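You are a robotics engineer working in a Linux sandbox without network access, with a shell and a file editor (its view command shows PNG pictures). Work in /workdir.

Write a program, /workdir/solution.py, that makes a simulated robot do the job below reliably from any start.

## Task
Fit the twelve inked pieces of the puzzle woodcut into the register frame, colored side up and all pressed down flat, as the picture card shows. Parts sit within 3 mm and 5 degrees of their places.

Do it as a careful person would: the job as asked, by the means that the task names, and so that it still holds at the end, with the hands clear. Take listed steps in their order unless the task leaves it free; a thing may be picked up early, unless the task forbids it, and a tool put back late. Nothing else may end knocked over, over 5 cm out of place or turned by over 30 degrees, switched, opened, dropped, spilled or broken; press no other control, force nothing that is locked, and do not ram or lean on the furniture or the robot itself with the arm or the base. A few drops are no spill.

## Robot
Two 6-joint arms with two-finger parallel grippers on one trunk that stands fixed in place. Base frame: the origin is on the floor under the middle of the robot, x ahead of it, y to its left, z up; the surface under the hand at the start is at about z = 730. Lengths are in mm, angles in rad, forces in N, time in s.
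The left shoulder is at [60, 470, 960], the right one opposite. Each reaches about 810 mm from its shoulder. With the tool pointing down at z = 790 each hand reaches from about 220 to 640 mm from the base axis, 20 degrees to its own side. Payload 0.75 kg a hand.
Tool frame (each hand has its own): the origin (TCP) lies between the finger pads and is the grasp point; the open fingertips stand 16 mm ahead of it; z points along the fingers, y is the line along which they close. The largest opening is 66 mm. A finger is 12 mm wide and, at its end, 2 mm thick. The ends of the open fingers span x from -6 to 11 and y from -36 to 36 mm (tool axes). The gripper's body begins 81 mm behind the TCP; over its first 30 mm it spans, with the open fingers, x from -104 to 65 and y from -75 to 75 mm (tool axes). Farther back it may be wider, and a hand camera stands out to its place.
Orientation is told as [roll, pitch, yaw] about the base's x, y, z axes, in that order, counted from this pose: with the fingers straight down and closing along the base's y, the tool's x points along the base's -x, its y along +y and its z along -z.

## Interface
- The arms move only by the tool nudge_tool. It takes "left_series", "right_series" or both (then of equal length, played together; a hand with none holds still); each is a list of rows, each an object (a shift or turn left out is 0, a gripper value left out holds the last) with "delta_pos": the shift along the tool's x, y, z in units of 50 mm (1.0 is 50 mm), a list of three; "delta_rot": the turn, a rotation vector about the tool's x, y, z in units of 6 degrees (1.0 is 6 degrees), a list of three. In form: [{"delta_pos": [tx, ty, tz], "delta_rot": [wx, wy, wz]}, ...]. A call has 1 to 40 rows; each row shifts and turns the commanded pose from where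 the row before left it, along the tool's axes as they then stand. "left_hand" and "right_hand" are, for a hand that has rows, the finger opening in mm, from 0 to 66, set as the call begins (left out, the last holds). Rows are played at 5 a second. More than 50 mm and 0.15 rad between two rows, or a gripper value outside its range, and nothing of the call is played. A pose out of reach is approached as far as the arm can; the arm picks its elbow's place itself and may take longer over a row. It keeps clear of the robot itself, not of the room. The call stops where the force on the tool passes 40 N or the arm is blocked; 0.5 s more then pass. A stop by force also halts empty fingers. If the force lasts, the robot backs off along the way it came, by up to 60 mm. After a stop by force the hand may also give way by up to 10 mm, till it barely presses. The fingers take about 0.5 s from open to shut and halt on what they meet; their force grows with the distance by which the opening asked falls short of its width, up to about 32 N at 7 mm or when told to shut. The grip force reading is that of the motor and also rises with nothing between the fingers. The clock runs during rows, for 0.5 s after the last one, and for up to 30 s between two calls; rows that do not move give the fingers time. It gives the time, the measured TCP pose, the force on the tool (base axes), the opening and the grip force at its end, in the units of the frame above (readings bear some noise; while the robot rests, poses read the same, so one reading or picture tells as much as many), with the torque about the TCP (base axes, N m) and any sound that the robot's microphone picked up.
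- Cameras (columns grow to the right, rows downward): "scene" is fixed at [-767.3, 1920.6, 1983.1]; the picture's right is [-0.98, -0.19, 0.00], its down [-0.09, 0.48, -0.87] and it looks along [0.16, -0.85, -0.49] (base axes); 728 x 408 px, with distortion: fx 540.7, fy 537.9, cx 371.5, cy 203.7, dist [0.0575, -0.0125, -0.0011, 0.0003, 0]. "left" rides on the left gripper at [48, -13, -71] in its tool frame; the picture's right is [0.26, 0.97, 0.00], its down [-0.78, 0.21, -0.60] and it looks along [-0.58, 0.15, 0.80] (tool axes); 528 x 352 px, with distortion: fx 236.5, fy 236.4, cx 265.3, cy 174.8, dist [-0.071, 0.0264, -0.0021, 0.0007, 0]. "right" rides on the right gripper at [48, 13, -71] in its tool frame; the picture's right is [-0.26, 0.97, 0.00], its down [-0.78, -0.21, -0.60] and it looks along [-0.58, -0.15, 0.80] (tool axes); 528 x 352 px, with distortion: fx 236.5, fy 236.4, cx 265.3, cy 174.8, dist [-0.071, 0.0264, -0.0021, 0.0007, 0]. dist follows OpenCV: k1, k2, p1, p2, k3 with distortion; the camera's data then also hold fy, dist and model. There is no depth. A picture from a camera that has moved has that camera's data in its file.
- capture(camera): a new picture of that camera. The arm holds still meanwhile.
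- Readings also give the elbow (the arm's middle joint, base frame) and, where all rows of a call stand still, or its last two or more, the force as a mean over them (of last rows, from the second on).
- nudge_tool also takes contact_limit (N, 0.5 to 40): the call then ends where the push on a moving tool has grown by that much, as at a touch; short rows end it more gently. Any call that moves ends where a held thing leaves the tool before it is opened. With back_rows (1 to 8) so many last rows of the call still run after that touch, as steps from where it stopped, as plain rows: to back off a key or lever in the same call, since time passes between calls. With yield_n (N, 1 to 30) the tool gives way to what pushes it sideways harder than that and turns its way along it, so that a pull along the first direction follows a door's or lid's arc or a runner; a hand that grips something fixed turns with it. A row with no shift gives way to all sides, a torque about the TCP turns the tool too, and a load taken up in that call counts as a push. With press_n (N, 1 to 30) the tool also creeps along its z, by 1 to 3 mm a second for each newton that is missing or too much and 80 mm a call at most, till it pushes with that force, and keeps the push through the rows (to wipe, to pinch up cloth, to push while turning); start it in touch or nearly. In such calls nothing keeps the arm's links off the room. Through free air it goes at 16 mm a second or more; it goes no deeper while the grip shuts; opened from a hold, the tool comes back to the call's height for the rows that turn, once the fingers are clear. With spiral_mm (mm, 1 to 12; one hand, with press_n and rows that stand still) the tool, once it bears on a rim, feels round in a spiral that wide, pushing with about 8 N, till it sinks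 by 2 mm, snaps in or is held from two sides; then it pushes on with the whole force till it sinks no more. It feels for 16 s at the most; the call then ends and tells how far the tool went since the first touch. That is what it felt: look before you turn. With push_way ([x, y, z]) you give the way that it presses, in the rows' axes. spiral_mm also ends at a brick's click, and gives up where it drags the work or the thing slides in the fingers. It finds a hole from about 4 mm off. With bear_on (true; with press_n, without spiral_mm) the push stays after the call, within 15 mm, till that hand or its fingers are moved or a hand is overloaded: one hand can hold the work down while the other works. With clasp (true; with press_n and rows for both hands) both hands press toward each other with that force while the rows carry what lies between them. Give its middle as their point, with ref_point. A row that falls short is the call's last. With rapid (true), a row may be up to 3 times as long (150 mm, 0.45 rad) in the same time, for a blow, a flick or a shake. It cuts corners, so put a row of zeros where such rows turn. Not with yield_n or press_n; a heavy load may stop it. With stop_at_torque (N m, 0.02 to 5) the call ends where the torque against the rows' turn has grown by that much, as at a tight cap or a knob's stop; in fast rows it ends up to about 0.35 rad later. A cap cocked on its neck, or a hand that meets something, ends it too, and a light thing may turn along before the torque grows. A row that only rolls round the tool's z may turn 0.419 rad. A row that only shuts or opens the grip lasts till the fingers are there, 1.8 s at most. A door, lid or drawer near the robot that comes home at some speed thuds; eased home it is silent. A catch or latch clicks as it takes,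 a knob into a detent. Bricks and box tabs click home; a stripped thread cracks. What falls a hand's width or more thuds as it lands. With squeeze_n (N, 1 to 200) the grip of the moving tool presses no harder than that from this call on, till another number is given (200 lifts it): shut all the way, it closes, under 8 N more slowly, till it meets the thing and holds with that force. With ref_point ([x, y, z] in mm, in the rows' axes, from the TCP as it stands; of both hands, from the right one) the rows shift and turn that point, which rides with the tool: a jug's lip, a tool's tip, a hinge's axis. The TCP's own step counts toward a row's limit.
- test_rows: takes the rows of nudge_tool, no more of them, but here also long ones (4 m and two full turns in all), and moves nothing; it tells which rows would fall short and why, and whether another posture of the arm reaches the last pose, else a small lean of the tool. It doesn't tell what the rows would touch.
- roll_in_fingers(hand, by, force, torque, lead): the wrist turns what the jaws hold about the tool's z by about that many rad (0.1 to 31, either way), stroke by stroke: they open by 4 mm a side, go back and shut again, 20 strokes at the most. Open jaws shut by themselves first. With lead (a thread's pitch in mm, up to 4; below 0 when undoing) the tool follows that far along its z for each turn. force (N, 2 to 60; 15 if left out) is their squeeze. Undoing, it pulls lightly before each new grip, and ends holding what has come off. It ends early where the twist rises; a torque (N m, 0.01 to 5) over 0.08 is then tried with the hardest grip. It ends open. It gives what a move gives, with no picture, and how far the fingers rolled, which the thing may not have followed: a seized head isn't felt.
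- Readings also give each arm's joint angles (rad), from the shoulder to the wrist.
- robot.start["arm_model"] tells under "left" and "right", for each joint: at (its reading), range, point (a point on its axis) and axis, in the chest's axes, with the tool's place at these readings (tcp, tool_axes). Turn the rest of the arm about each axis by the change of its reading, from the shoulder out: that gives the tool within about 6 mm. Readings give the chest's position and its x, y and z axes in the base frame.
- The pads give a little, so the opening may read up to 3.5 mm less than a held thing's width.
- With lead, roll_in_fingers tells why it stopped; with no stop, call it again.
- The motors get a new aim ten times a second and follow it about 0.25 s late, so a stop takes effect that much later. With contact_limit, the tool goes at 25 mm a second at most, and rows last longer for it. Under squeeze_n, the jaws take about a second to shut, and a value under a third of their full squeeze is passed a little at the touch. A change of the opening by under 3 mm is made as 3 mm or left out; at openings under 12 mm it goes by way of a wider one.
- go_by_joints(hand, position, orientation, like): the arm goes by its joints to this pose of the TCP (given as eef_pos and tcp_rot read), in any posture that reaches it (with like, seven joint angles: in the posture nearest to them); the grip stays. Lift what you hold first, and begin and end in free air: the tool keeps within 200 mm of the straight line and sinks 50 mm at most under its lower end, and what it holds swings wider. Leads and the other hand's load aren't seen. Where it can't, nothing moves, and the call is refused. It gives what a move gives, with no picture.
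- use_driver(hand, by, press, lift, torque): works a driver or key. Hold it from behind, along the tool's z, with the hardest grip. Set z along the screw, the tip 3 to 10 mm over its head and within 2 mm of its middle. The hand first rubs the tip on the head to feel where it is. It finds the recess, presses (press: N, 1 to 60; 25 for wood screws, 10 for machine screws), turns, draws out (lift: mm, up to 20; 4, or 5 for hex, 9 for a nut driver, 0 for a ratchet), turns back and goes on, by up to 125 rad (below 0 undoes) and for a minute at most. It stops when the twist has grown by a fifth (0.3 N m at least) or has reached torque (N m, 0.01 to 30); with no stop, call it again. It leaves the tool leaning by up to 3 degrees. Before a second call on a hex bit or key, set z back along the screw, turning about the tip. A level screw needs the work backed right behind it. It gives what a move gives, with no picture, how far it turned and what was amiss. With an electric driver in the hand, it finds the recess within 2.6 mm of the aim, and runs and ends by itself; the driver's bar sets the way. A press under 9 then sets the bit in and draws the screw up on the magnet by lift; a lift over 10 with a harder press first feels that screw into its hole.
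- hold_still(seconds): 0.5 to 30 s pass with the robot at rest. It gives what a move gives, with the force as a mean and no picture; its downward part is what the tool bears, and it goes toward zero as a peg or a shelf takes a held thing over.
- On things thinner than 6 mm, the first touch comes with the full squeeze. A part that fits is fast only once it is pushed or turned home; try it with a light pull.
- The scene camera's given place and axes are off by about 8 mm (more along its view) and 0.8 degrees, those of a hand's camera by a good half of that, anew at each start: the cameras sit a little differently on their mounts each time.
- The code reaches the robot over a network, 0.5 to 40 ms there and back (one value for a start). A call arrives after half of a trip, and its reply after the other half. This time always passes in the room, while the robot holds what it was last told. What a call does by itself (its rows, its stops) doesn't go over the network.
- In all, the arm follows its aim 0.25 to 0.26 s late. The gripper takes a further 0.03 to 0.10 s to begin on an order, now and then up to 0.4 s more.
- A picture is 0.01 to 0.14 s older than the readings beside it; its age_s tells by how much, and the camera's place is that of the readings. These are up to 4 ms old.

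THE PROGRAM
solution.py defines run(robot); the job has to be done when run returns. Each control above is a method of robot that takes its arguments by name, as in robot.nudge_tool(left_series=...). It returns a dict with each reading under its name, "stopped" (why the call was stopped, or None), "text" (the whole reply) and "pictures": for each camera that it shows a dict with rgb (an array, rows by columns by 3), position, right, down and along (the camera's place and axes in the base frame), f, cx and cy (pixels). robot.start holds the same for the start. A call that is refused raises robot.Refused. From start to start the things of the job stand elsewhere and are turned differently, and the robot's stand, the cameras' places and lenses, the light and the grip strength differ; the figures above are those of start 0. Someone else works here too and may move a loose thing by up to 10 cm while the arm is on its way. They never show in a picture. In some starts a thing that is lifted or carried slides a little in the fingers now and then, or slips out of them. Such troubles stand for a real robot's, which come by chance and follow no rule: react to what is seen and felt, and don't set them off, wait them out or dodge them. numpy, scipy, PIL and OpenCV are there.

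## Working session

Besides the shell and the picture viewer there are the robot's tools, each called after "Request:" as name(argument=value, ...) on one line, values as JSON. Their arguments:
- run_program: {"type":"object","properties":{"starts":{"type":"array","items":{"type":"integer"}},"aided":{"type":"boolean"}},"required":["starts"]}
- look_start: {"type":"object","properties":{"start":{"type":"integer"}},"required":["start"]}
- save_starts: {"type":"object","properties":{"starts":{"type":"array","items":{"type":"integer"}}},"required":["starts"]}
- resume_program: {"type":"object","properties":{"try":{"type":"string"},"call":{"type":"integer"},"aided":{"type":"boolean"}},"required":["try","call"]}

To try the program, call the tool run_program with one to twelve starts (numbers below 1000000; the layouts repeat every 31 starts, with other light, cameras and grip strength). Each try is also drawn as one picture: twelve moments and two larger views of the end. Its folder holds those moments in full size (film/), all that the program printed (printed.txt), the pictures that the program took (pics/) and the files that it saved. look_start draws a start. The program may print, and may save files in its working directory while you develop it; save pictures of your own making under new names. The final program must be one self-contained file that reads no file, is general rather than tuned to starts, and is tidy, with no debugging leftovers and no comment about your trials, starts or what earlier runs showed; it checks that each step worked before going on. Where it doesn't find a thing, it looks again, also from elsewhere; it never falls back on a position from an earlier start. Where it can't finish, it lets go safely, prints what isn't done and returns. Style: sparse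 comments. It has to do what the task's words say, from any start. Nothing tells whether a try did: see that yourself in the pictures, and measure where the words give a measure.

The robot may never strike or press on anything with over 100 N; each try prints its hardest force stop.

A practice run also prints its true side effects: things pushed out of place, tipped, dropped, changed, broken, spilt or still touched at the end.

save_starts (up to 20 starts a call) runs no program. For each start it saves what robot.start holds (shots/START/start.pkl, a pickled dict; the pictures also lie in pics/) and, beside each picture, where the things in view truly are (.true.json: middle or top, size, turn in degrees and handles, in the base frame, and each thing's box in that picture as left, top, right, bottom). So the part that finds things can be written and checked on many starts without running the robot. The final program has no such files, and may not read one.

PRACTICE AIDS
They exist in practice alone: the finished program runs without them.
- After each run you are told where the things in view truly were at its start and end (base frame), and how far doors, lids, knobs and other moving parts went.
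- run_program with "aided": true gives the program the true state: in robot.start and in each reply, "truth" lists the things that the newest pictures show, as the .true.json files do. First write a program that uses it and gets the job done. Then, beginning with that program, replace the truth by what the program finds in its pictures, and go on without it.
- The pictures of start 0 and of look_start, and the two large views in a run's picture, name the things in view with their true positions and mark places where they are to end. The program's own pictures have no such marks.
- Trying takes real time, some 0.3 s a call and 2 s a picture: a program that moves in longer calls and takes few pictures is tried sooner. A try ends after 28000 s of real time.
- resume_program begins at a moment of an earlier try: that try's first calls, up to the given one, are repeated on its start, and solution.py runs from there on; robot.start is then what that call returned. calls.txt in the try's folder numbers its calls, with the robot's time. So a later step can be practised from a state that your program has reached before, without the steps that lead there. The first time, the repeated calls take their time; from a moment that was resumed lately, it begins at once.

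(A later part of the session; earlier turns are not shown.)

```bash
cd /workdir; cat src/a_base.py src/b_edges.py
```

```text
"""Fits the twelve pieces of the puzzle woodcut into the register frame.

The hand cameras find the frame and the pieces by their edges, and the same
pictures calibrate the arms. Lengths are in mm, angles in rad.
"""
from collections import Counter
from contextlib import suppress
from itertools import product

import cv2
import numpy as np
from scipy.ndimage import minimum_filter1d
from scipy.spatial.transform import Rotation

DEG = np.pi / 180


# ---------------------------------------------------------------- poses

def pose(rotation=np.eye(3), position=(0, 0, 0)):
    m = np.eye(4)
    m[:3, :3], m[:3, 3] = rotation, position
    return m


def shift(x=0, y=0, z=0):
    return pose(position=(x, y, z))


def turn(axis, angle):
    m = np.eye(4)
    i, j = (axis + 1) % 3, (axis + 2) % 3
    m[i, i] = m[j, j] = np.cos(angle)
    m[j, i] = np.sin(angle)
    m[i, j] = -m[j, i]
    return m


def flat(x, y, yaw, z=0):
    return shift(x, y, z) @ turn(2, yaw)


def inverse(m):
    return pose(m[:3, :3].T, -m[:3, :3].T @ m[:3, 3])


def apply(m, points):
    return points @ m[:3, :3].T + m[:3, 3]


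def motion(v):
    return pose(cv2.Rodrigues(np.array(v[3:], float))[0], v[:3])


def twist(m):
    return np.r_[m[:3, 3], Rotation.from_matrix(m[:3, :3]).as_rotvec()]


def adjoint(m):
    a = np.zeros((6, 6))
    a[:3, :3] = a[3:, 3:] = m[:3, :3]
    a[:3, 3:] = np.cross(m[:3, 3], m[:3, :3].T).T
    return a


def yaw_of(m):
    return np.arctan2(m[1, 0], m[0, 0])


def tilt_of(m):
    return np.arccos(np.clip(m[2, 2], -1, 1))


def wrap(angle):
    return (angle + np.pi) % (2 * np.pi) - np.pi


def unit(v):
    return v / np.linalg.norm(v)


def angle_between(a, b):
    return np.arctan2(a[0] * b[1] - a[1] * b[0], a[0] * b[0] + a[1] * b[1])


def spread(xy, z, tilt, yaw):
    return np.diag(np.square([xy, xy, z, tilt * DEG, tilt * DEG, yaw * DEG]))


# ---------------------------------------------------------------- outlines

def normals(outline):
    """Outward unit normals of a counter-clockwise outline's edges."""
    t = np.roll(outline, -1, 0) - outline
    return np.c_[t[:, 1], -t[:, 0]] / np.linalg.norm(t, axis=1)[:, None]


def grown(outline, by):
    n = normals(outline)
    m = np.roll(n, 1, 0)
    return outline + by * (n + m) / (1 + (n * m).sum(1))[:, None]


def distance(outline, points):
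    """Signed distance of points from an outline, negative inside."""
    t = np.roll(outline, -1, 0) - outline
    d = points[..., None, :2] - outline
    s = np.clip((d * t).sum(-1) / (t * t).sum(-1), 0, 1)
    gap = np.sqrt(np.square(d - s[..., None] * t).sum(-1).min(-1))
    spans = (d[..., 1] < 0) != (d[..., 1] < t[:, 1])
    left = (t[:, 0] * d[..., 1] - t[:, 1] * d[..., 0]) * t[:, 1] > 0
    return np.where((spans & left).sum(-1) % 2, -gap, gap)


def rim(outline, step):
    return np.concatenate([
        np.linspace(a, b, int(np.linalg.norm(b - a) / step) + 1, endpoint=False)
        for a, b in zip(outline, np.roll(outline, -1, 0))])


def grid(xs, ys):
    return np.stack(np.meshgrid(xs, ys), -1)


def lifted(points, z):
    return np.concatenate([points, np.full(points.shape[:-1] + (1,), float(z))], -1)


def rectangle(a, b):
    return np.array([[-a, -b], [a, -b], [a, b], [-a, b]], float)


# ---------------------------------------------------------------- the puzzle

TABLE = 730.0
THICK = 18.0
RAIL = 17.8
FLOOR = 9.0
INNER = rectangle(90.4, 67.9)
OUTER = rectangle(110.0, 87.5)

# The block as the picture card shows it: x to the right, y up, 180 x 135.
DRAWING = {
    'grey': [(0, 0), (56, 0), (52, 20), (32, 34), (0, 38)],
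    'blue': [(56, 0), (130, 0), (124, 24), (102, 18), (80, 24), (52, 20)],
    'teal': [(130, 0), (180, 0), (180, 50), (138, 50), (124, 24)],
    'green': [(0, 38), (32, 34), (52, 20), (80, 24), (68, 50), (50, 66), (18, 66), (0, 72)],
    'brown': [(80, 24), (102, 18), (124, 24), (138, 50), (68, 50)],
    'yellow': [(126, 50), (180, 50), (180, 80), (170, 93), (153, 99), (136, 93), (126, 80)],
    'white': [(84, 50), (126, 50), (126, 104), (102, 114), (84, 88)],
    'pink': [(50, 66), (68, 50), (84, 50), (84, 88), (68, 104), (46, 110)],
    'red': [(18, 66), (50, 66), (46, 110), (34, 122), (22, 110)],
    'black': [(0, 72), (18, 66), (22, 110), (34, 122), (34, 135), (0, 135)],
    'purple': [(34, 135), (34, 122), (46, 110), (68, 104), (84, 88), (102, 114), (108, 135)],
    'orange': [(108, 135), (102, 114), (126, 104), (126, 80), (136, 93), (153, 99), (170, 93),
               (180, 80), (180, 135)],
}
OUTLINE, HOME = {}, {}
for _name, _corners in DRAWING.items():
    _cut = grown(np.array(_corners, float), -0.4)
    _middle = (_cut.min(0) + _cut.max(0)) / 2
    OUTLINE[_name], HOME[_name] = _cut - _middle, _middle - (90, 67.5)
PIECES = list(DRAWING)

# A piece that lies face down counts as a body of its own, with the bare back as its face.
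OVER = shift(z=THICK) @ turn(1, np.pi)
BACKS = [n + '-back' for n in PIECES]
REVERSE = dict(zip(PIECES + BACKS, BACKS + PIECES))
for _name in PIECES:
    OUTLINE[REVERSE[_name]], HOME[REVERSE[_name]] = OUTLINE[_name][::-1] * (-1, 1), HOME[_name]


def borders(name):
    """For each neighbour, outward normal times length of the shared border."""
    points = rim(np.array(DRAWING[name], float), 1)
    steps, out = np.roll(points, -1, 0) - points, normals(points)
    facing = {n: distance(np.array(DRAWING[n], float), points + steps / 2 + out) < 0 for n in PIECES if n != name}
    return {n: np.linalg.norm(steps[f], axis=1) @ out[f] for n, f in facing.items() if f.sum() > 3}


BORDERS = {n: borders(n) for n in PIECES}


# ---------------------------------------------------------------- the arms

HANDS = ('left', 'right')
SIDE = {'left': 1, 'right': -1}
SHOULDER = {h: np.array([60.0, 470.0 * SIDE[h], 960.0]) for h in HANDS}
SIGNS = {'left': np.array([-1, 1, 1, -1, 1, -1]), 'right': np.ones(6)}
AXES = (2, 1, 1, 2, 1, 2)
LINKS = ((0, 0, 0), (60, 0, 300), (0, 0, 300), (0, 0, 0), (0, 0, 0), (0, 0, 199.8))
LOWEST = np.array([-3.054, -1.815, 0.035, -3.054, -1.833, -3.054])
HIGHEST = np.array([3.054, 1.222, 3.107, 3.054, 2.199, 3.054])
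DOWN = pose(np.diag([-1.0, 1.0, -1.0]))


def forward(hand, q, with_axes=False):
    m = pose(position=SHOULDER[hand])
    screws = []
    for axis, link, angle, sign in zip(AXES, LINKS, q, SIGNS[hand]):
        if with_axes:
            screws.append(sign * np.r_[np.cross(m[:3, 3], m[:3, axis]), m[:3, axis]])
        m = m @ turn(axis, sign * angle) @ shift(*link)
    return (m, np.array(screws).T) if with_axes else m


def backward(hand, m):
    """Joint angles for a tool pose (or a stack of them), elbow up; NaN out of reach."""
    w = m[..., :3, 3] - m[..., :3, 2] * LINKS[5][2] - SHOULDER[hand]
    upper, fore, crook = np.hypot(60, 300), 300, np.arctan2(60, 300)
    c = ((w * w).sum(-1) - upper ** 2 - fore ** 2) / (2 * upper * fore)
    bend = np.arccos(np.where(np.abs(c) <= 1, c, np.nan))
    q1 = np.arctan2(w[..., 1], w[..., 0])
    q2 = (np.arctan2(np.hypot(w[..., 0], w[..., 1]), w[..., 2]) - crook
          - np.arctan2(fore * np.sin(bend), upper + fore * np.cos(bend)))
    q3 = bend + crook
    c1, s1, c2, s2 = np.cos(q1), np.sin(q1), np.cos(q2 + q3), np.sin(q2 + q3)
    forearm = np.stack([np.stack([c1 * c2, s1 * c2, -s2], -1),
                        np.stack([-s1, c1, 0 * c1], -1),
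                        np.stack([c1 * s2, s1 * s2, c2], -1)], -2)
    r = forearm @ m[..., :3, :3]
    wrist = (np.arctan2(r[..., 1, 2], r[..., 0, 2]), np.arccos(np.clip(r[..., 2, 2], -1, 1)),
             np.arctan2(r[..., 2, 1], -r[..., 2, 0]))
    return np.stack((q1, q2, q3) + wrist, -1) * SIGNS[hand]


# ---------------------------------------------------------------- pictures and edges

NEAR = 150  # Within this distance of the camera, things lie in the hand's shadow.


class Shot:
    """One picture of a hand camera; `free` is 1 where the fingers hide nothing."""

    def __init__(self, picture, hand, opening):
        self.hand, self.opening = hand, opening
        self.rgb = picture['rgb'].astype(np.float32)
        self.focal = np.array([picture['f'], picture['fy']])
        self.centre = np.array([picture['cx'], picture['cy']])
        self.dist = picture['dist']
        self.free = np.ones(self.rgb.shape[:2], np.float32)
        self.seen, self.missed = {}, {}

    def project(self, points):
        xy = points[..., :2] / np.maximum(points[..., 2:], 1)
        x, y = xy[..., 0], xy[..., 1]
        k1, k2, p1, p2 = self.dist[:4]
        r = np.minimum(x * x + y * y, 2.5)
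        bent = xy * (1 + k1 * r + k2 * r * r)[..., None]
        bent += np.stack([2 * p1 * x * y + p2 * (r + 2 * x * x),
                          p1 * (r + 2 * y * y) + 2 * p2 * x * y], -1).clip(-0.05, 0.05)
        return np.where(points[..., 2:] > 5, bent * self.focal + self.centre, -1000)

    def sample(self, image, pixels):
        count = pixels[..., 0].size
        packed = np.pad(pixels.reshape(-1, 2), ((0, 256 - count % 256), (0, 0)))
        values = cv2.remap(image, packed.reshape(-1, 256, 2).astype(np.float32), None, cv2.INTER_LINEAR)
        return values.reshape((-1,) + image.shape[2:])[:count].reshape(pixels.shape[:-1] + image.shape[2:])

    def colours(self, seen, points, free):
        """The visible ones of a body's points, and their colours."""
        pixels = self.project(apply(seen, points))
        visible = self.sample(free, pixels) > 0.99
        return points[visible], self.sample(self.rgb, pixels)[visible]


def shaded_ink(points, colours, places):
    """A face's main colour, as light, shadow and sheen make it at these places."""
    ink = np.median(colours, 0) + 1
    light = colours @ ink / (ink @ ink)
    stray = np.linalg.norm(colours - light[:, None] * ink, axis=1)
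    smooth = plain = stray <= max(np.percentile(stray, 60), 12)
    x, y = np.r_[points, places][:, :2].T / 30
    terms, beyond = np.split(np.c_[x ** 0, x, y, x * x, x * y, y * y], [len(points)])
    for _ in range(3):
        field = np.linalg.lstsq(terms[smooth], colours[smooth], rcond=1e-3)[0]
        stray = np.linalg.norm(colours - terms @ field, axis=1)
        smooth = stray <= np.clip(2 * np.median(stray), 14, 30)
    plain = plain | smooth
    nearest = np.argsort(np.square(places[:, None] - points[plain]).sum(-1), axis=1)[:, :24]
    trend = (beyond - terms[plain][nearest].mean(1)) @ field
    return np.median(colours[plain][nearest], 1) + trend.clip(-20, 20)


def segments(outline, z):
    corners = lifted(outline, z)
    return np.stack([corners, np.roll(corners, -1, 0)], 1)


def face_points(outline, z, step):
    points = grid(np.arange(-120, 120, step), np.arange(-120, 120, step)).reshape(-1, 2)
    return lifted(points[distance(outline, points) < -2.5], z)


LINES = {n: segments(OUTLINE[n], THICK) for n in OUTLINE}
LINES['frame'] = np.r_[segments(OUTER, RAIL), segments(INNER[::-1], RAIL)]
FACE = {n: face_points(OUTLINE[n], THICK, 3) for n in OUTLINE}
MIDDLE = {n: FACE[n].mean(0) for n in OUTLINE}
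FACE['frame'] = lifted(np.r_[rim(grown(INNER, 7), 5), rim(grown(INNER, 13), 5)], RAIL)


class Edges:
    """Where a body's edges lie in a picture, searched `reach` pixels around a guess."""

    def __init__(self, shot, seen, lines, face, reach, free):
        runs = []
        for a, b in lines:
            length = np.linalg.norm(b - a)
            step = max(2.5, 6 * np.linalg.norm(apply(seen, (a + b) / 2)) / shot.focal[0])
            count = max(1, round(length / step))
            share = (0.7 + (np.arange(5 * count) + 0.5) / (5 * count) * (length - 1.4)) / length
            runs.append((a + share[:, None] * (b - a)).reshape(count, 5, 3))
        runs = np.concatenate(runs)
        pixels = shot.project(apply(seen, runs))
        along = pixels[:, -1] - pixels[:, 0]
        length = np.linalg.norm(along, axis=1) + 1e-9
        out = np.c_[-along[:, 1], along[:, 0]] / length[:, None]
        steps = np.arange(-reach - 3, reach + 3.01, 0.5)
        probes = pixels[:, :, None] + steps[:, None] * out[:, None, None]
        profile = np.median(shot.sample(shot.rgb, probes), 1)
        clear = minimum_filter1d(shot.sample(free, probes).min(1), 9, axis=1)[:, 5:-5] > 0.99
        steps = steps[5:-5]

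        near = np.linalg.norm(seen[:3, 3]) < NEAR
        ink = (shaded_ink(*face, runs[:, 2]) if near else np.median(face[1], 0)[None])[:, None]
        scale = 0.1 * ink.max(2) + 24
        inner = np.linalg.norm(profile[:, 1:-9] - ink, axis=2) / scale
        outer = np.linalg.norm(profile[:, 9:-1] - ink, axis=2) / scale
        slope = np.linalg.norm(profile[:, 7:-3] - profile[:, 3:-7], axis=2)
        merit = (np.minimum(slope, 50) * np.exp(-inner ** 2 - 0.5 * (steps / reach) ** 2)
                 * (outer > inner + 0.15) * clear)
        merit = merit[:, 1:-1] * (slope[:, 1:-1] >= np.maximum(slope[:, :-2], slope[:, 2:]))
        i, j = np.arange(len(runs)), merit.argmax(1) + 1
        before, peak, after = slope[i, j - 1], slope[i, j], slope[i, j + 1]
        offset = steps[j] + 0.25 * (before - after) / np.minimum(before - 2 * peak + after, -1e-6)

        visible = clear[:, len(steps) // 2] & (length > 1)
        found = visible & (merit.max(1) > 5)
        self.total, self.visible, self.sides = len(runs), visible.sum(), out[visible]
        self.points, self.out = runs[found, 2], out[found]
        self.pixels = (pixels[:, 2] + offset[:, None] * out)[found]
        self.weight = np.minimum(1, length[found] / 5) * np.minimum(1, merit.max(1)[found] / 20)

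    def misfit(self, shot, seen):
        return ((self.pixels - shot.project(apply(seen, self.points))) * self.out).sum(1)

    def support(self, shot, seen):
        """Share of the visible outline that has an edge right on it; less if one direction has few."""
        hits = np.exp(-0.5 * (self.misfit(shot, seen) / 0.7) ** 2)
        ways = np.array([np.cos(np.arange(8) * np.pi / 8), np.sin(np.arange(8) * np.pi / 8)])
        weakest = ((hits @ (self.out @ ways) ** 4 + 1) / (((self.sides @ ways) ** 4).sum(0) + 1.5)).min()
        return min(hits.sum() / max(self.visible, 1), weakest + 0.25)

    def equations(self, shot, seen, slack=0.5, anchor=None):
        """Robust normal equations for a step in the body's own axes; blur may bias all edges alike."""
        misfit = self.misfit(shot, seen)
        push = np.stack([misfit - self.misfit(shot, seen @ shift(*d)) for d in 0.01 * np.eye(3)], 1) / 0.01
        rows = np.c_[push, np.cross(self.points, push), np.ones(len(push))]
        stray = misfit if anchor is None else self.misfit(shot, anchor)
        weight = self.weight / (1 + (stray / slack) ** 2) / 0.45 ** 2
        h, g = rows.T @ (rows * weight[:, None]), rows.T @ (weight * misfit)
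        bias = h[:6, 6] / (h[6, 6] + 1 / 0.25 ** 2)
        return h[:6, :6] - np.outer(bias, h[6, :6]), g[:6] - bias * g[6]


def fit(shot, name, guess, cov, free, expected=None, reaches=(4, 3, 2, 2)):
    """Lays a body's outline on its edges. Gives its pose in the camera and the edges, or None."""
    seen = guess
    expected = guess if expected is None else expected
    for reach in reaches:
        face = shot.colours(seen, FACE[name], free)
        if len(face[0]) < 8:
            return None
        edges = Edges(shot, seen, LINES[name], face, reach, free)
        if len(edges.points) < 6:
            return None
        for slack in (reach / 2, reach / 4, reach / 4):
            h, g = edges.equations(shot, seen, slack)
            back = twist(inverse(seen) @ expected)
            seen = seen @ motion(back + np.linalg.solve(np.eye(6) + cov @ h, cov @ (g - h @ back)))
    return seen, edges
```

```bash
cd /workdir; cat src/b_find.py src/c_model.py
```

```text
# ---------------------------------------------------------------- fingers

# One finger in tool axes, with y counted from half the opening.
TIP = np.array([3.8, 0, 15.4])
FINGER_SOLIDS = [
    np.array([(8.9, 0, 15.4), (-1.2, -0.2, 15.4), (18, 23, -33), (-28, 7, -59), (11, 4, -34), (-5, 33, -75)]),
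    np.array([(28, 7, -48), (26, 25, -45), (26, 7, -54), (29, 25, -53), (3, 4, -65), (20, 23, -80),
              (17, 10, -33), (22, 21, -39)])]
FINGER_EDGES = np.array([[(14.5, 12.1, -12), (8.9, 0.2, 15.4)], [(8.9, -0.05, 15.4), (-1.25, -0.15, 15.4)],
                         [(-1.25, -0.15, 15.4), (-13.45, 3.1, -20)]])


def finger_lines(opening):
    lines = FINGER_EDGES + (0, opening / 2, 0)
    return np.r_[lines, (lines * (1, -1, 1))[:, ::-1]]


def finger_mask(shot, lens, opening):
    mask = np.zeros(shot.rgb.shape[:2], np.uint8)
    for solid in FINGER_SOLIDS:
        for side in (1, -1):
            p = apply(inverse(lens), (solid + (0, opening / 2, 0)) * (1, side, 1))
            pixels = p[:, :2] / np.maximum(p[:, 2:], 3) * shot.focal * 0.985 + shot.centre
            cv2.fillConvexPoly(mask, cv2.convexHull(np.int32(pixels.round())), 1)
    return mask


def piece_mask(shot, seen, name, foot=0):
    mask = np.zeros(shot.rgb.shape[:2], np.uint8)
    outline = rim(OUTLINE[name], 15)
    top, bottom = (np.int32(shot.project(apply(seen, lifted(outline, z))).round()) for z in (THICK, foot))
    if min(top.min(), bottom.min()) > -1000:
        cv2.fillPoly(mask, [top], 1)
        for side in np.stack([top, np.roll(top, 1, 0), np.roll(bottom, 1, 0), bottom], 1):
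            cv2.fillConvexPoly(mask, side, 1)
    return mask


def beside(mask, margin=2):
    return 1 - cv2.dilate(mask, np.ones((2 * margin + 1,) * 2)).astype(np.float32)


def finger_edges(shot, lens):
    """Edges of the open fingers, from a first guess of the camera's place on the tool."""
    lines, seen = finger_lines(shot.opening), inverse(lens)
    dark = cv2.medianBlur(shot.rgb.max(2), 3) < 0.5 * np.percentile(shot.rgb[:100].max(2), 70)
    signed = np.where(dark, 1, -1).astype(np.float32)
    smooth = cv2.GaussianBlur(signed, (0, 0), 2)
    points = np.concatenate([np.linspace(a, b, 8)[1:-1] for a, b in lines])
    ahead = np.concatenate([np.linspace(a, b, 8)[2:] for a, b in lines])
    for span, step in ((14, 2), (2, 0.5)):
        moves = np.stack(np.meshgrid(*[np.arange(-span, span + 0.1, step)] * 3), -1).reshape(-1, 1, 3)
        pixels = shot.project(apply(seen, points) + moves)
        along = shot.project(apply(seen, ahead) + moves) - pixels
        out = along[..., ::-1] * (-1, 1) / np.linalg.norm(along, axis=-1, keepdims=True)
        score = (shot.sample(smooth, pixels - 3 * out) - shot.sample(smooth, pixels + 3 * out)).sum(1)
        seen = pose(position=moves[score.argmax(), 0]) @ seen
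    ink = np.median(shot.rgb[dark & (finger_mask(shot, inverse(seen), shot.opening) > 0)], 0)
    cov = adjoint(inverse(seen)) @ spread(2, 2, 0.5, 0.5) @ adjoint(inverse(seen)).T
    for reach in (4, 3, 2):
        edges = Edges(shot, seen, lines, (TIP[None], ink[None]), reach, np.ones_like(shot.free))
        for _ in range(3):
            h, g = edges.equations(shot, seen, reach / 3)
            seen = seen @ motion(np.linalg.solve(np.eye(6) + cov @ h, cov @ g))
    return seen, edges


# ---------------------------------------------------------------- finding things by colour

# Hue (degrees), saturation and brightness, with the table's grey as white.
INKS = {
    'blue': ((205, 240), (0.28, 1), (0.6, 2)),
    'teal': ((155, 198), (0.25, 1), (0.6, 2)),
    'green': ((75, 135), (0.2, 1), (0.55, 2)),
    'yellow': ((46, 66), (0.38, 1), (0.95, 2)),
    'pink': ((292, 343), (0.16, 1), (0.9, 2)),
    'purple': ((250, 286), (0.26, 1), (0.6, 2)),
    'red': ((-10, 16), (0.3, 1), (0.93, 2)),
    'orange': ((22, 41), (0.54, 1), (1.0, 2)),
    'brown': ((0, 24), (0.17, 0.68), (0.42, 0.97)),
    'white': ((0, 360), (0, 0.15), (1.18, 2)),
    'black': ((0, 360), (0, 0.27), (0, 0.66)),
    'grey': ((0, 360), (0, 0.16), (0.68, 1.22)),
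    'frame': ((15, 62), (0.13, 0.66), (0.55, 2)),
    **dict.fromkeys(BACKS, ((34, 85), (0.07, 0.45), (0.85, 2))),
}


def ink_match(rgb, grey, name):
    """True where colours may be that body's."""
    hsv = cv2.cvtColor(np.float32(rgb / grey).reshape(1, -1, 3), cv2.COLOR_RGB2HSV)[0]
    (h0, h1), (s0, s1), (v0, v1) = INKS[name]
    h, s, v = hsv.T
    return (((h - h0) % 360 <= h1 - h0) & (s >= s0) & (s <= s1) & (v >= v0) & (v <= v1)).reshape(rgb.shape[:-1])


def table_grey(shot, camera):
    points = apply(inverse(camera), lifted(grid(np.arange(260, 640, 12), np.arange(-360, 620, 12)), TABLE))
    pixels = shot.project(points)
    pixels = pixels[(shot.sample(shot.free, pixels) > 0.99) & (np.linalg.norm(points, axis=-1) < 520)]
    colours = shot.sample(shot.rgb, pixels)
    return colours[(np.ptp(colours, axis=1) < 0.22 * colours.max(1)) & (colours.max(1) > 70)]


def brightened(rgb, gamma):
    """Colours of a face in the shade as they would be in full light."""
    return rgb if gamma == 1 else 255 * (rgb / 255) ** gamma


def evidence(shot, grey, name, gamma=1):
    """+1 where the picture shows that body's ink, -1 where not. Grey is told from the table by its hatching."""
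    match = ink_match(brightened(cv2.medianBlur(shot.rgb, 3), gamma), grey, name).astype(np.uint8)
    if name == 'grey' and gamma == 1:
        light = cv2.GaussianBlur(shot.rgb[..., 0] / grey[0], (0, 0), 0.6)
        lines = cv2.morphologyEx(light, cv2.MORPH_TOPHAT, np.ones((5, 5))) * match
        blueness = cv2.blur(np.clip((shot.rgb[..., 2] / grey[2] - light) * match, -0.02, 0.12), (5, 5))
        hatching = 90 * cv2.blur(np.minimum(lines, 0.12), (5, 5)) + 54 * blueness
        grain = np.median(np.r_[0, hatching[match * shot.free > 0]])
        return np.float32(np.where(match, np.clip(hatching - grain - 1.05, -1, 1), -1))
    if name in ('red', 'brown'):
        match = cv2.morphologyEx(match, cv2.MORPH_CLOSE, np.ones((5, 5)))
    return 2 * match.astype(np.float32) - 1


def stencil(outline, yaw, cell):
    half = int((np.linalg.norm(outline, axis=1).max() + 8) / cell) + 1
    image = np.zeros((2 * half + 1,) * 2, np.uint8)
    corners = apply(turn(2, yaw), lifted(outline, 0))[:, :2] / cell + half
    cv2.fillPoly(image, [np.int32(corners * 16)], 1, shift=4)
    ring = cv2.dilate(image, cv2.getStructuringElement(cv2.MORPH_ELLIPSE, (7, 7))) - image
    return np.float32(image / image.sum() - 0.7 * (ring / ring.sum()))


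def stands(name, tilts):
    """Poses in which a piece stands on its side or leans steeply, its face toward x and over the origin.

    Each comes with its footing: how far the side reaches past the piece's middle.
    """
    hull, middle = cv2.convexHull(np.float32(OUTLINE[name]))[:, 0], MIDDLE[name]
    for (a, b, out), tilt in product(zip(hull, np.roll(hull, -1, 0), normals(hull)), tilts):
        m = turn(1, tilt * DEG) @ turn(2, -np.arctan2(out[1], out[0])) @ shift(*-a)
        yield min(np.array([middle[:2] - a, b - middle[:2]]) @ unit(b - a)), shift(*-apply(m, middle)[:2]) @ m


def standing_candidates(shot, camera, name, signs, wood, places):
    """Best poses of a piece that stands on its side at one of these places, by its face and its wooden sides."""
    def shown(image, points):
        return shot.sample(image, shot.project(apply(inverse(camera), points)))

    face, ring, solid, found = FACE[name][::3], rim(grown(OUTLINE[name], 3), 6), np.maximum(signs, wood), []
    rings = np.stack([lifted(ring, THICK), lifted(ring, 0 if name in BACKS else THICK)], 1)
    for stand in (m for footing, m in stands(name, (90, 70, 50)) if footing > 0):
        spots = places[shown(signs, places[:, None] + apply(stand, face) * (0, 0, 1)).mean(1) > 0.3]
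        for yaw in ALL_YAWS:
            m = turn(2, yaw) @ stand
            facing = spots[(camera[:3, 3] - spots) @ m[:3, 2] > 40, None]
            if len(facing):
                score = (shown(signs, facing + apply(m, face)).mean(1)
                         + 0.5 * (shown(solid, facing + apply(m, face * (1, 1, 0))).mean(1) - 1)
                         - 0.7 * shown(signs, facing[:, None] + apply(m, rings)).min(2).mean(1))
                found.append((score.max(), shift(*facing[score.argmax(), 0]) @ m))
    return sorted((one for one in found if one[0] > 0.6), key=lambda one: -one[0])[:4]


def candidates(shot, camera, name, signs, z, centre, radius, yaws, least=0.6):
    """Best level poses of a body, with its foot at height z, in a map of its colour."""
    outline, cell, top = (OUTER, 4.0, RAIL) if name == 'frame' else (OUTLINE[name], 1.5, THICK)
    size = np.linalg.norm(outline, axis=1).max()

    def seen_from_above(middle, reach, step):
        steps = np.arange(-reach, reach + step, step)
        places = grid(steps + middle[0], steps + middle[1])
        points = apply(inverse(camera), lifted(places, z + top))
        near = np.linalg.norm(points, axis=-1) < 2.6 * (camera[2, 3] - z) + 40
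        return places, shot.sample(signs, shot.project(points)) * near

    places, plan = seen_from_above(centre, radius + size, 5.0)
    plan = cv2.GaussianBlur(np.maximum(plan, 0), (0, 0), size / 15)
    plan -= 0.7 * cv2.GaussianBlur(plan, (0, 0), size / 5)
    plan[np.linalg.norm(places - centre, axis=-1) > radius + size / 2] = 0
    found = []
    for _ in range(3):
        peak = np.unravel_index(plan.argmax(), plan.shape)
        if plan[peak] < 0.07:
            break
        plan[np.linalg.norm(places - places[peak], axis=-1) < size] = 0
        spots, patch = seen_from_above(places[peak], 1.5 * size + 12, cell)
        for yaw in yaws:
            shape = stencil(outline, yaw, cell)
            _, score, _, (i, j) = cv2.minMaxLoc(cv2.matchTemplate(patch, shape, cv2.TM_CCORR))
            found.append((score, *spots[j + len(shape) // 2, i + len(shape) // 2], yaw))
    best = []
    for score, x, y, yaw in sorted(found, reverse=True):
        distinct = all(abs(wrap(yaw - yaw_of(m))) > 0.35 or np.hypot(x - m[0, 3], y - m[1, 3]) > size / 2 for m in best)
        if score > max(least, max(found)[0] - 0.3) and distinct and len(best) < 4:
            best.append(flat(x, y, yaw, z))
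    return best


# ---------------------------------------------------------------- what is known

BODIES = ['frame'] + PIECES
ARM_SPREAD = np.r_[np.array([1, 0.5, 0.5, 2.5, 1.8, 2.8]) * DEG, [3] * 3, [0.3 * DEG] * 3, [4] * 3, [0.4 * DEG] * 3]
WOBBLE = spread(0.35, 0.35, 0.1, 0.1)


class Model:
    """Kalman filter over the arms' errors and the poses of frame and pieces.

    An arm has joint offsets, a shoulder offset, a camera mount error and a small
    wobble that changes with posture. A body's origin is the middle of its foot.
    """

    def __init__(self):
        self.arm = {h: 24 * i for i, h in enumerate(HANDS)}
        self.slot = {n: slice(48 + 6 * i, 54 + 6 * i) for i, n in enumerate(BODIES)}
        self.slot.update({n: self.slot[REVERSE[n]] for n in BACKS})
        self.x = np.zeros(48 + 6 * len(BODIES))
        self.cov = np.zeros((len(self.x),) * 2)
        for i in self.arm.values():
            self.cov[i:i + 18, i:i + 18] = np.diag(ARM_SPREAD ** 2)
            self.cov[i + 18:i + 24, i + 18:i + 24] = WOBBLE
        self.q, self.mount, self.base, self.holder = {}, {}, {}, {}

    def follow(self, hand, q):
        if hand in self.q:
            moved = np.abs(q - self.q[hand]).max()
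            keep = np.exp(-moved / 0.5) * (0.85 if moved > 0 else 1)
            w = slice(self.arm[hand] + 18, self.arm[hand] + 24)
            self.x[w] *= keep
            self.cov[w] *= keep
            self.cov[:, w] *= keep
            self.cov[w, w] += (1 - keep ** 2) * WOBBLE
        self.q[hand] = q

    def _errors(self, hand):
        x = self.x[self.arm[hand]:self.arm[hand] + 24]
        shoulder = pose(position=SHOULDER[hand])
        return x[:6], shoulder @ motion(x[6:12]) @ inverse(shoulder), motion(x[12:18]), motion(x[18:])

    def tool(self, hand, q=None):
        offsets, shoulder, _, wobble = self._errors(hand)
        return shoulder @ forward(hand, (self.q[hand] if q is None else q) + offsets) @ wobble

    def joints_for(self, hand, tool):
        offsets, shoulder, _, wobble = self._errors(hand)
        return backward(hand, inverse(shoulder) @ tool @ inverse(wobble)) - offsets

    def lens(self, hand):
        return self.mount[hand] @ self._errors(hand)[2]

    def camera(self, hand):
        return self.tool(hand) @ self.lens(hand)

    def where(self, name):
        local = self.base[name] @ motion(self.x[self.slot[name]])
        return self.tool(self.holder[name]) @ local if name in self.holder else local

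    def pieces(self):
        return [n for n in self.base if n != 'frame']

    def _tool_rate(self, hand):
        """World twist of the tool per unit of each state."""
        i = self.arm[hand]
        rate = np.zeros((6, len(self.x)))
        rate[:, i:i + 6] = forward(hand, self.q[hand] + self.x[i:i + 6], True)[1]
        rate[:, i + 6:i + 12] = adjoint(pose(position=SHOULDER[hand]))
        rate[:, i + 18:i + 24] = adjoint(self.tool(hand))
        return rate

    def sight(self, hand, name):
        """A body's (or the tool's) pose in the camera, and its own-axes rate per state."""
        i, camera = self.arm[hand], self.camera(hand)
        body = self.tool(hand) if name == 'tool' else self.where(name)
        rate = np.zeros((6, len(self.x)))
        rate[:, i + 12:i + 18] = -adjoint(camera)
        if name != 'tool' and self.holder.get(name) != hand:
            rate -= self._tool_rate(hand)
        rate = adjoint(inverse(body)) @ rate
        if name != 'tool':
            rate[:, self.slot[name]] = np.eye(6)
        return inverse(camera) @ body, rate

    def doubt(self, hand, world):
        """Covariance of the camera's pose, in the axes of a pose in the world."""
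        i = self.arm[hand]
        rate = self._tool_rate(hand)
        rate[:, i + 12:i + 18] = adjoint(self.camera(hand))
        rate = adjoint(inverse(world)) @ rate
        return rate @ self.cov @ rate.T

    def distrust(self, hand, share):
        i = self.arm[hand]
        self.cov[i:i + 12, i:i + 12] += np.diag(np.square(share * ARM_SPREAD[:12]))

    def reopen(self):
        """Widens the belief again, so that the same pictures can be read from a better guess."""
        for hand in HANDS:
            self.distrust(hand, 0.2)
        for name in self.base:
            self.loosen(name, spread(2, 0, 0, 1))

    def put(self, name, where, cov, held=False):
        """Sets a body's pose anew: in the world or, if it stays held, on the tool."""
        s = self.slot[name]
        if not held:
            self.holder.pop(name, None)
        self.base.pop(REVERSE.get(name), None)
        self.base[name] = where
        self.x[s] = self.cov[s] = self.cov[:, s] = 0
        self.cov[s, s] = cov

    def forget(self, name):
        self.put(name, None, 0)
        del self.base[name]

    def loosen(self, name, cov):
        self.cov[self.slot[name], self.slot[name]] += cov

    def rest(self, name, z):
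        """Takes it as known that the piece lies level, with its foot at that height."""
        where, rows = self.where(name), self.slot[name].start + np.array([2, 3, 4])
        off = twist(inverse(where) @ flat(*where[:2, 3], yaw_of(where), z))[2:5]
        gain = self.cov[:, rows] @ np.linalg.inv(self.cov[np.ix_(rows, rows)] + spread(0, 0.1, 0.1, 0)[2:5, 2:5])
        self.x += gain @ off
        self.cov -= gain @ self.cov[rows]

    def hand_over(self, name, hand):
        """From now on the piece moves with that hand (None: with the table)."""
        s, world = self.slot[name], self.where(name)
        carrier = hand or self.holder[name]
        change = np.eye(len(self.x))
        change[s] += (-1 if hand else 1) * adjoint(inverse(world)) @ self._tool_rate(carrier)
        self.cov = change @ self.cov @ change.T
        self.x[s] = 0
        self.base[name] = inverse(self.tool(hand)) @ world if hand else world
        if hand:
            self.holder[name] = hand
        else:
            del self.holder[name]

    def learn(self, shot, edges, fitted):
        """Iterated update from the edges of bodies, which were fitted at these poses in the camera."""
        start = self.x.copy()
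        for again in (False, True, True):
            weight, pull = np.zeros_like(self.cov), np.zeros_like(self.x)
            for name in edges:
                seen, rate = self.sight(shot.hand, name)
                h, g = edges[name].equations(shot, seen, anchor=None if again else fitted[name])
                weight += rate.T @ h @ rate
                pull += rate.T @ g
            cov = np.linalg.solve(np.eye(len(start)) + self.cov @ weight, self.cov)
            self.x = start + cov @ (pull + weight @ (self.x - start))
        self.cov = (cov + cov.T) / 2
```

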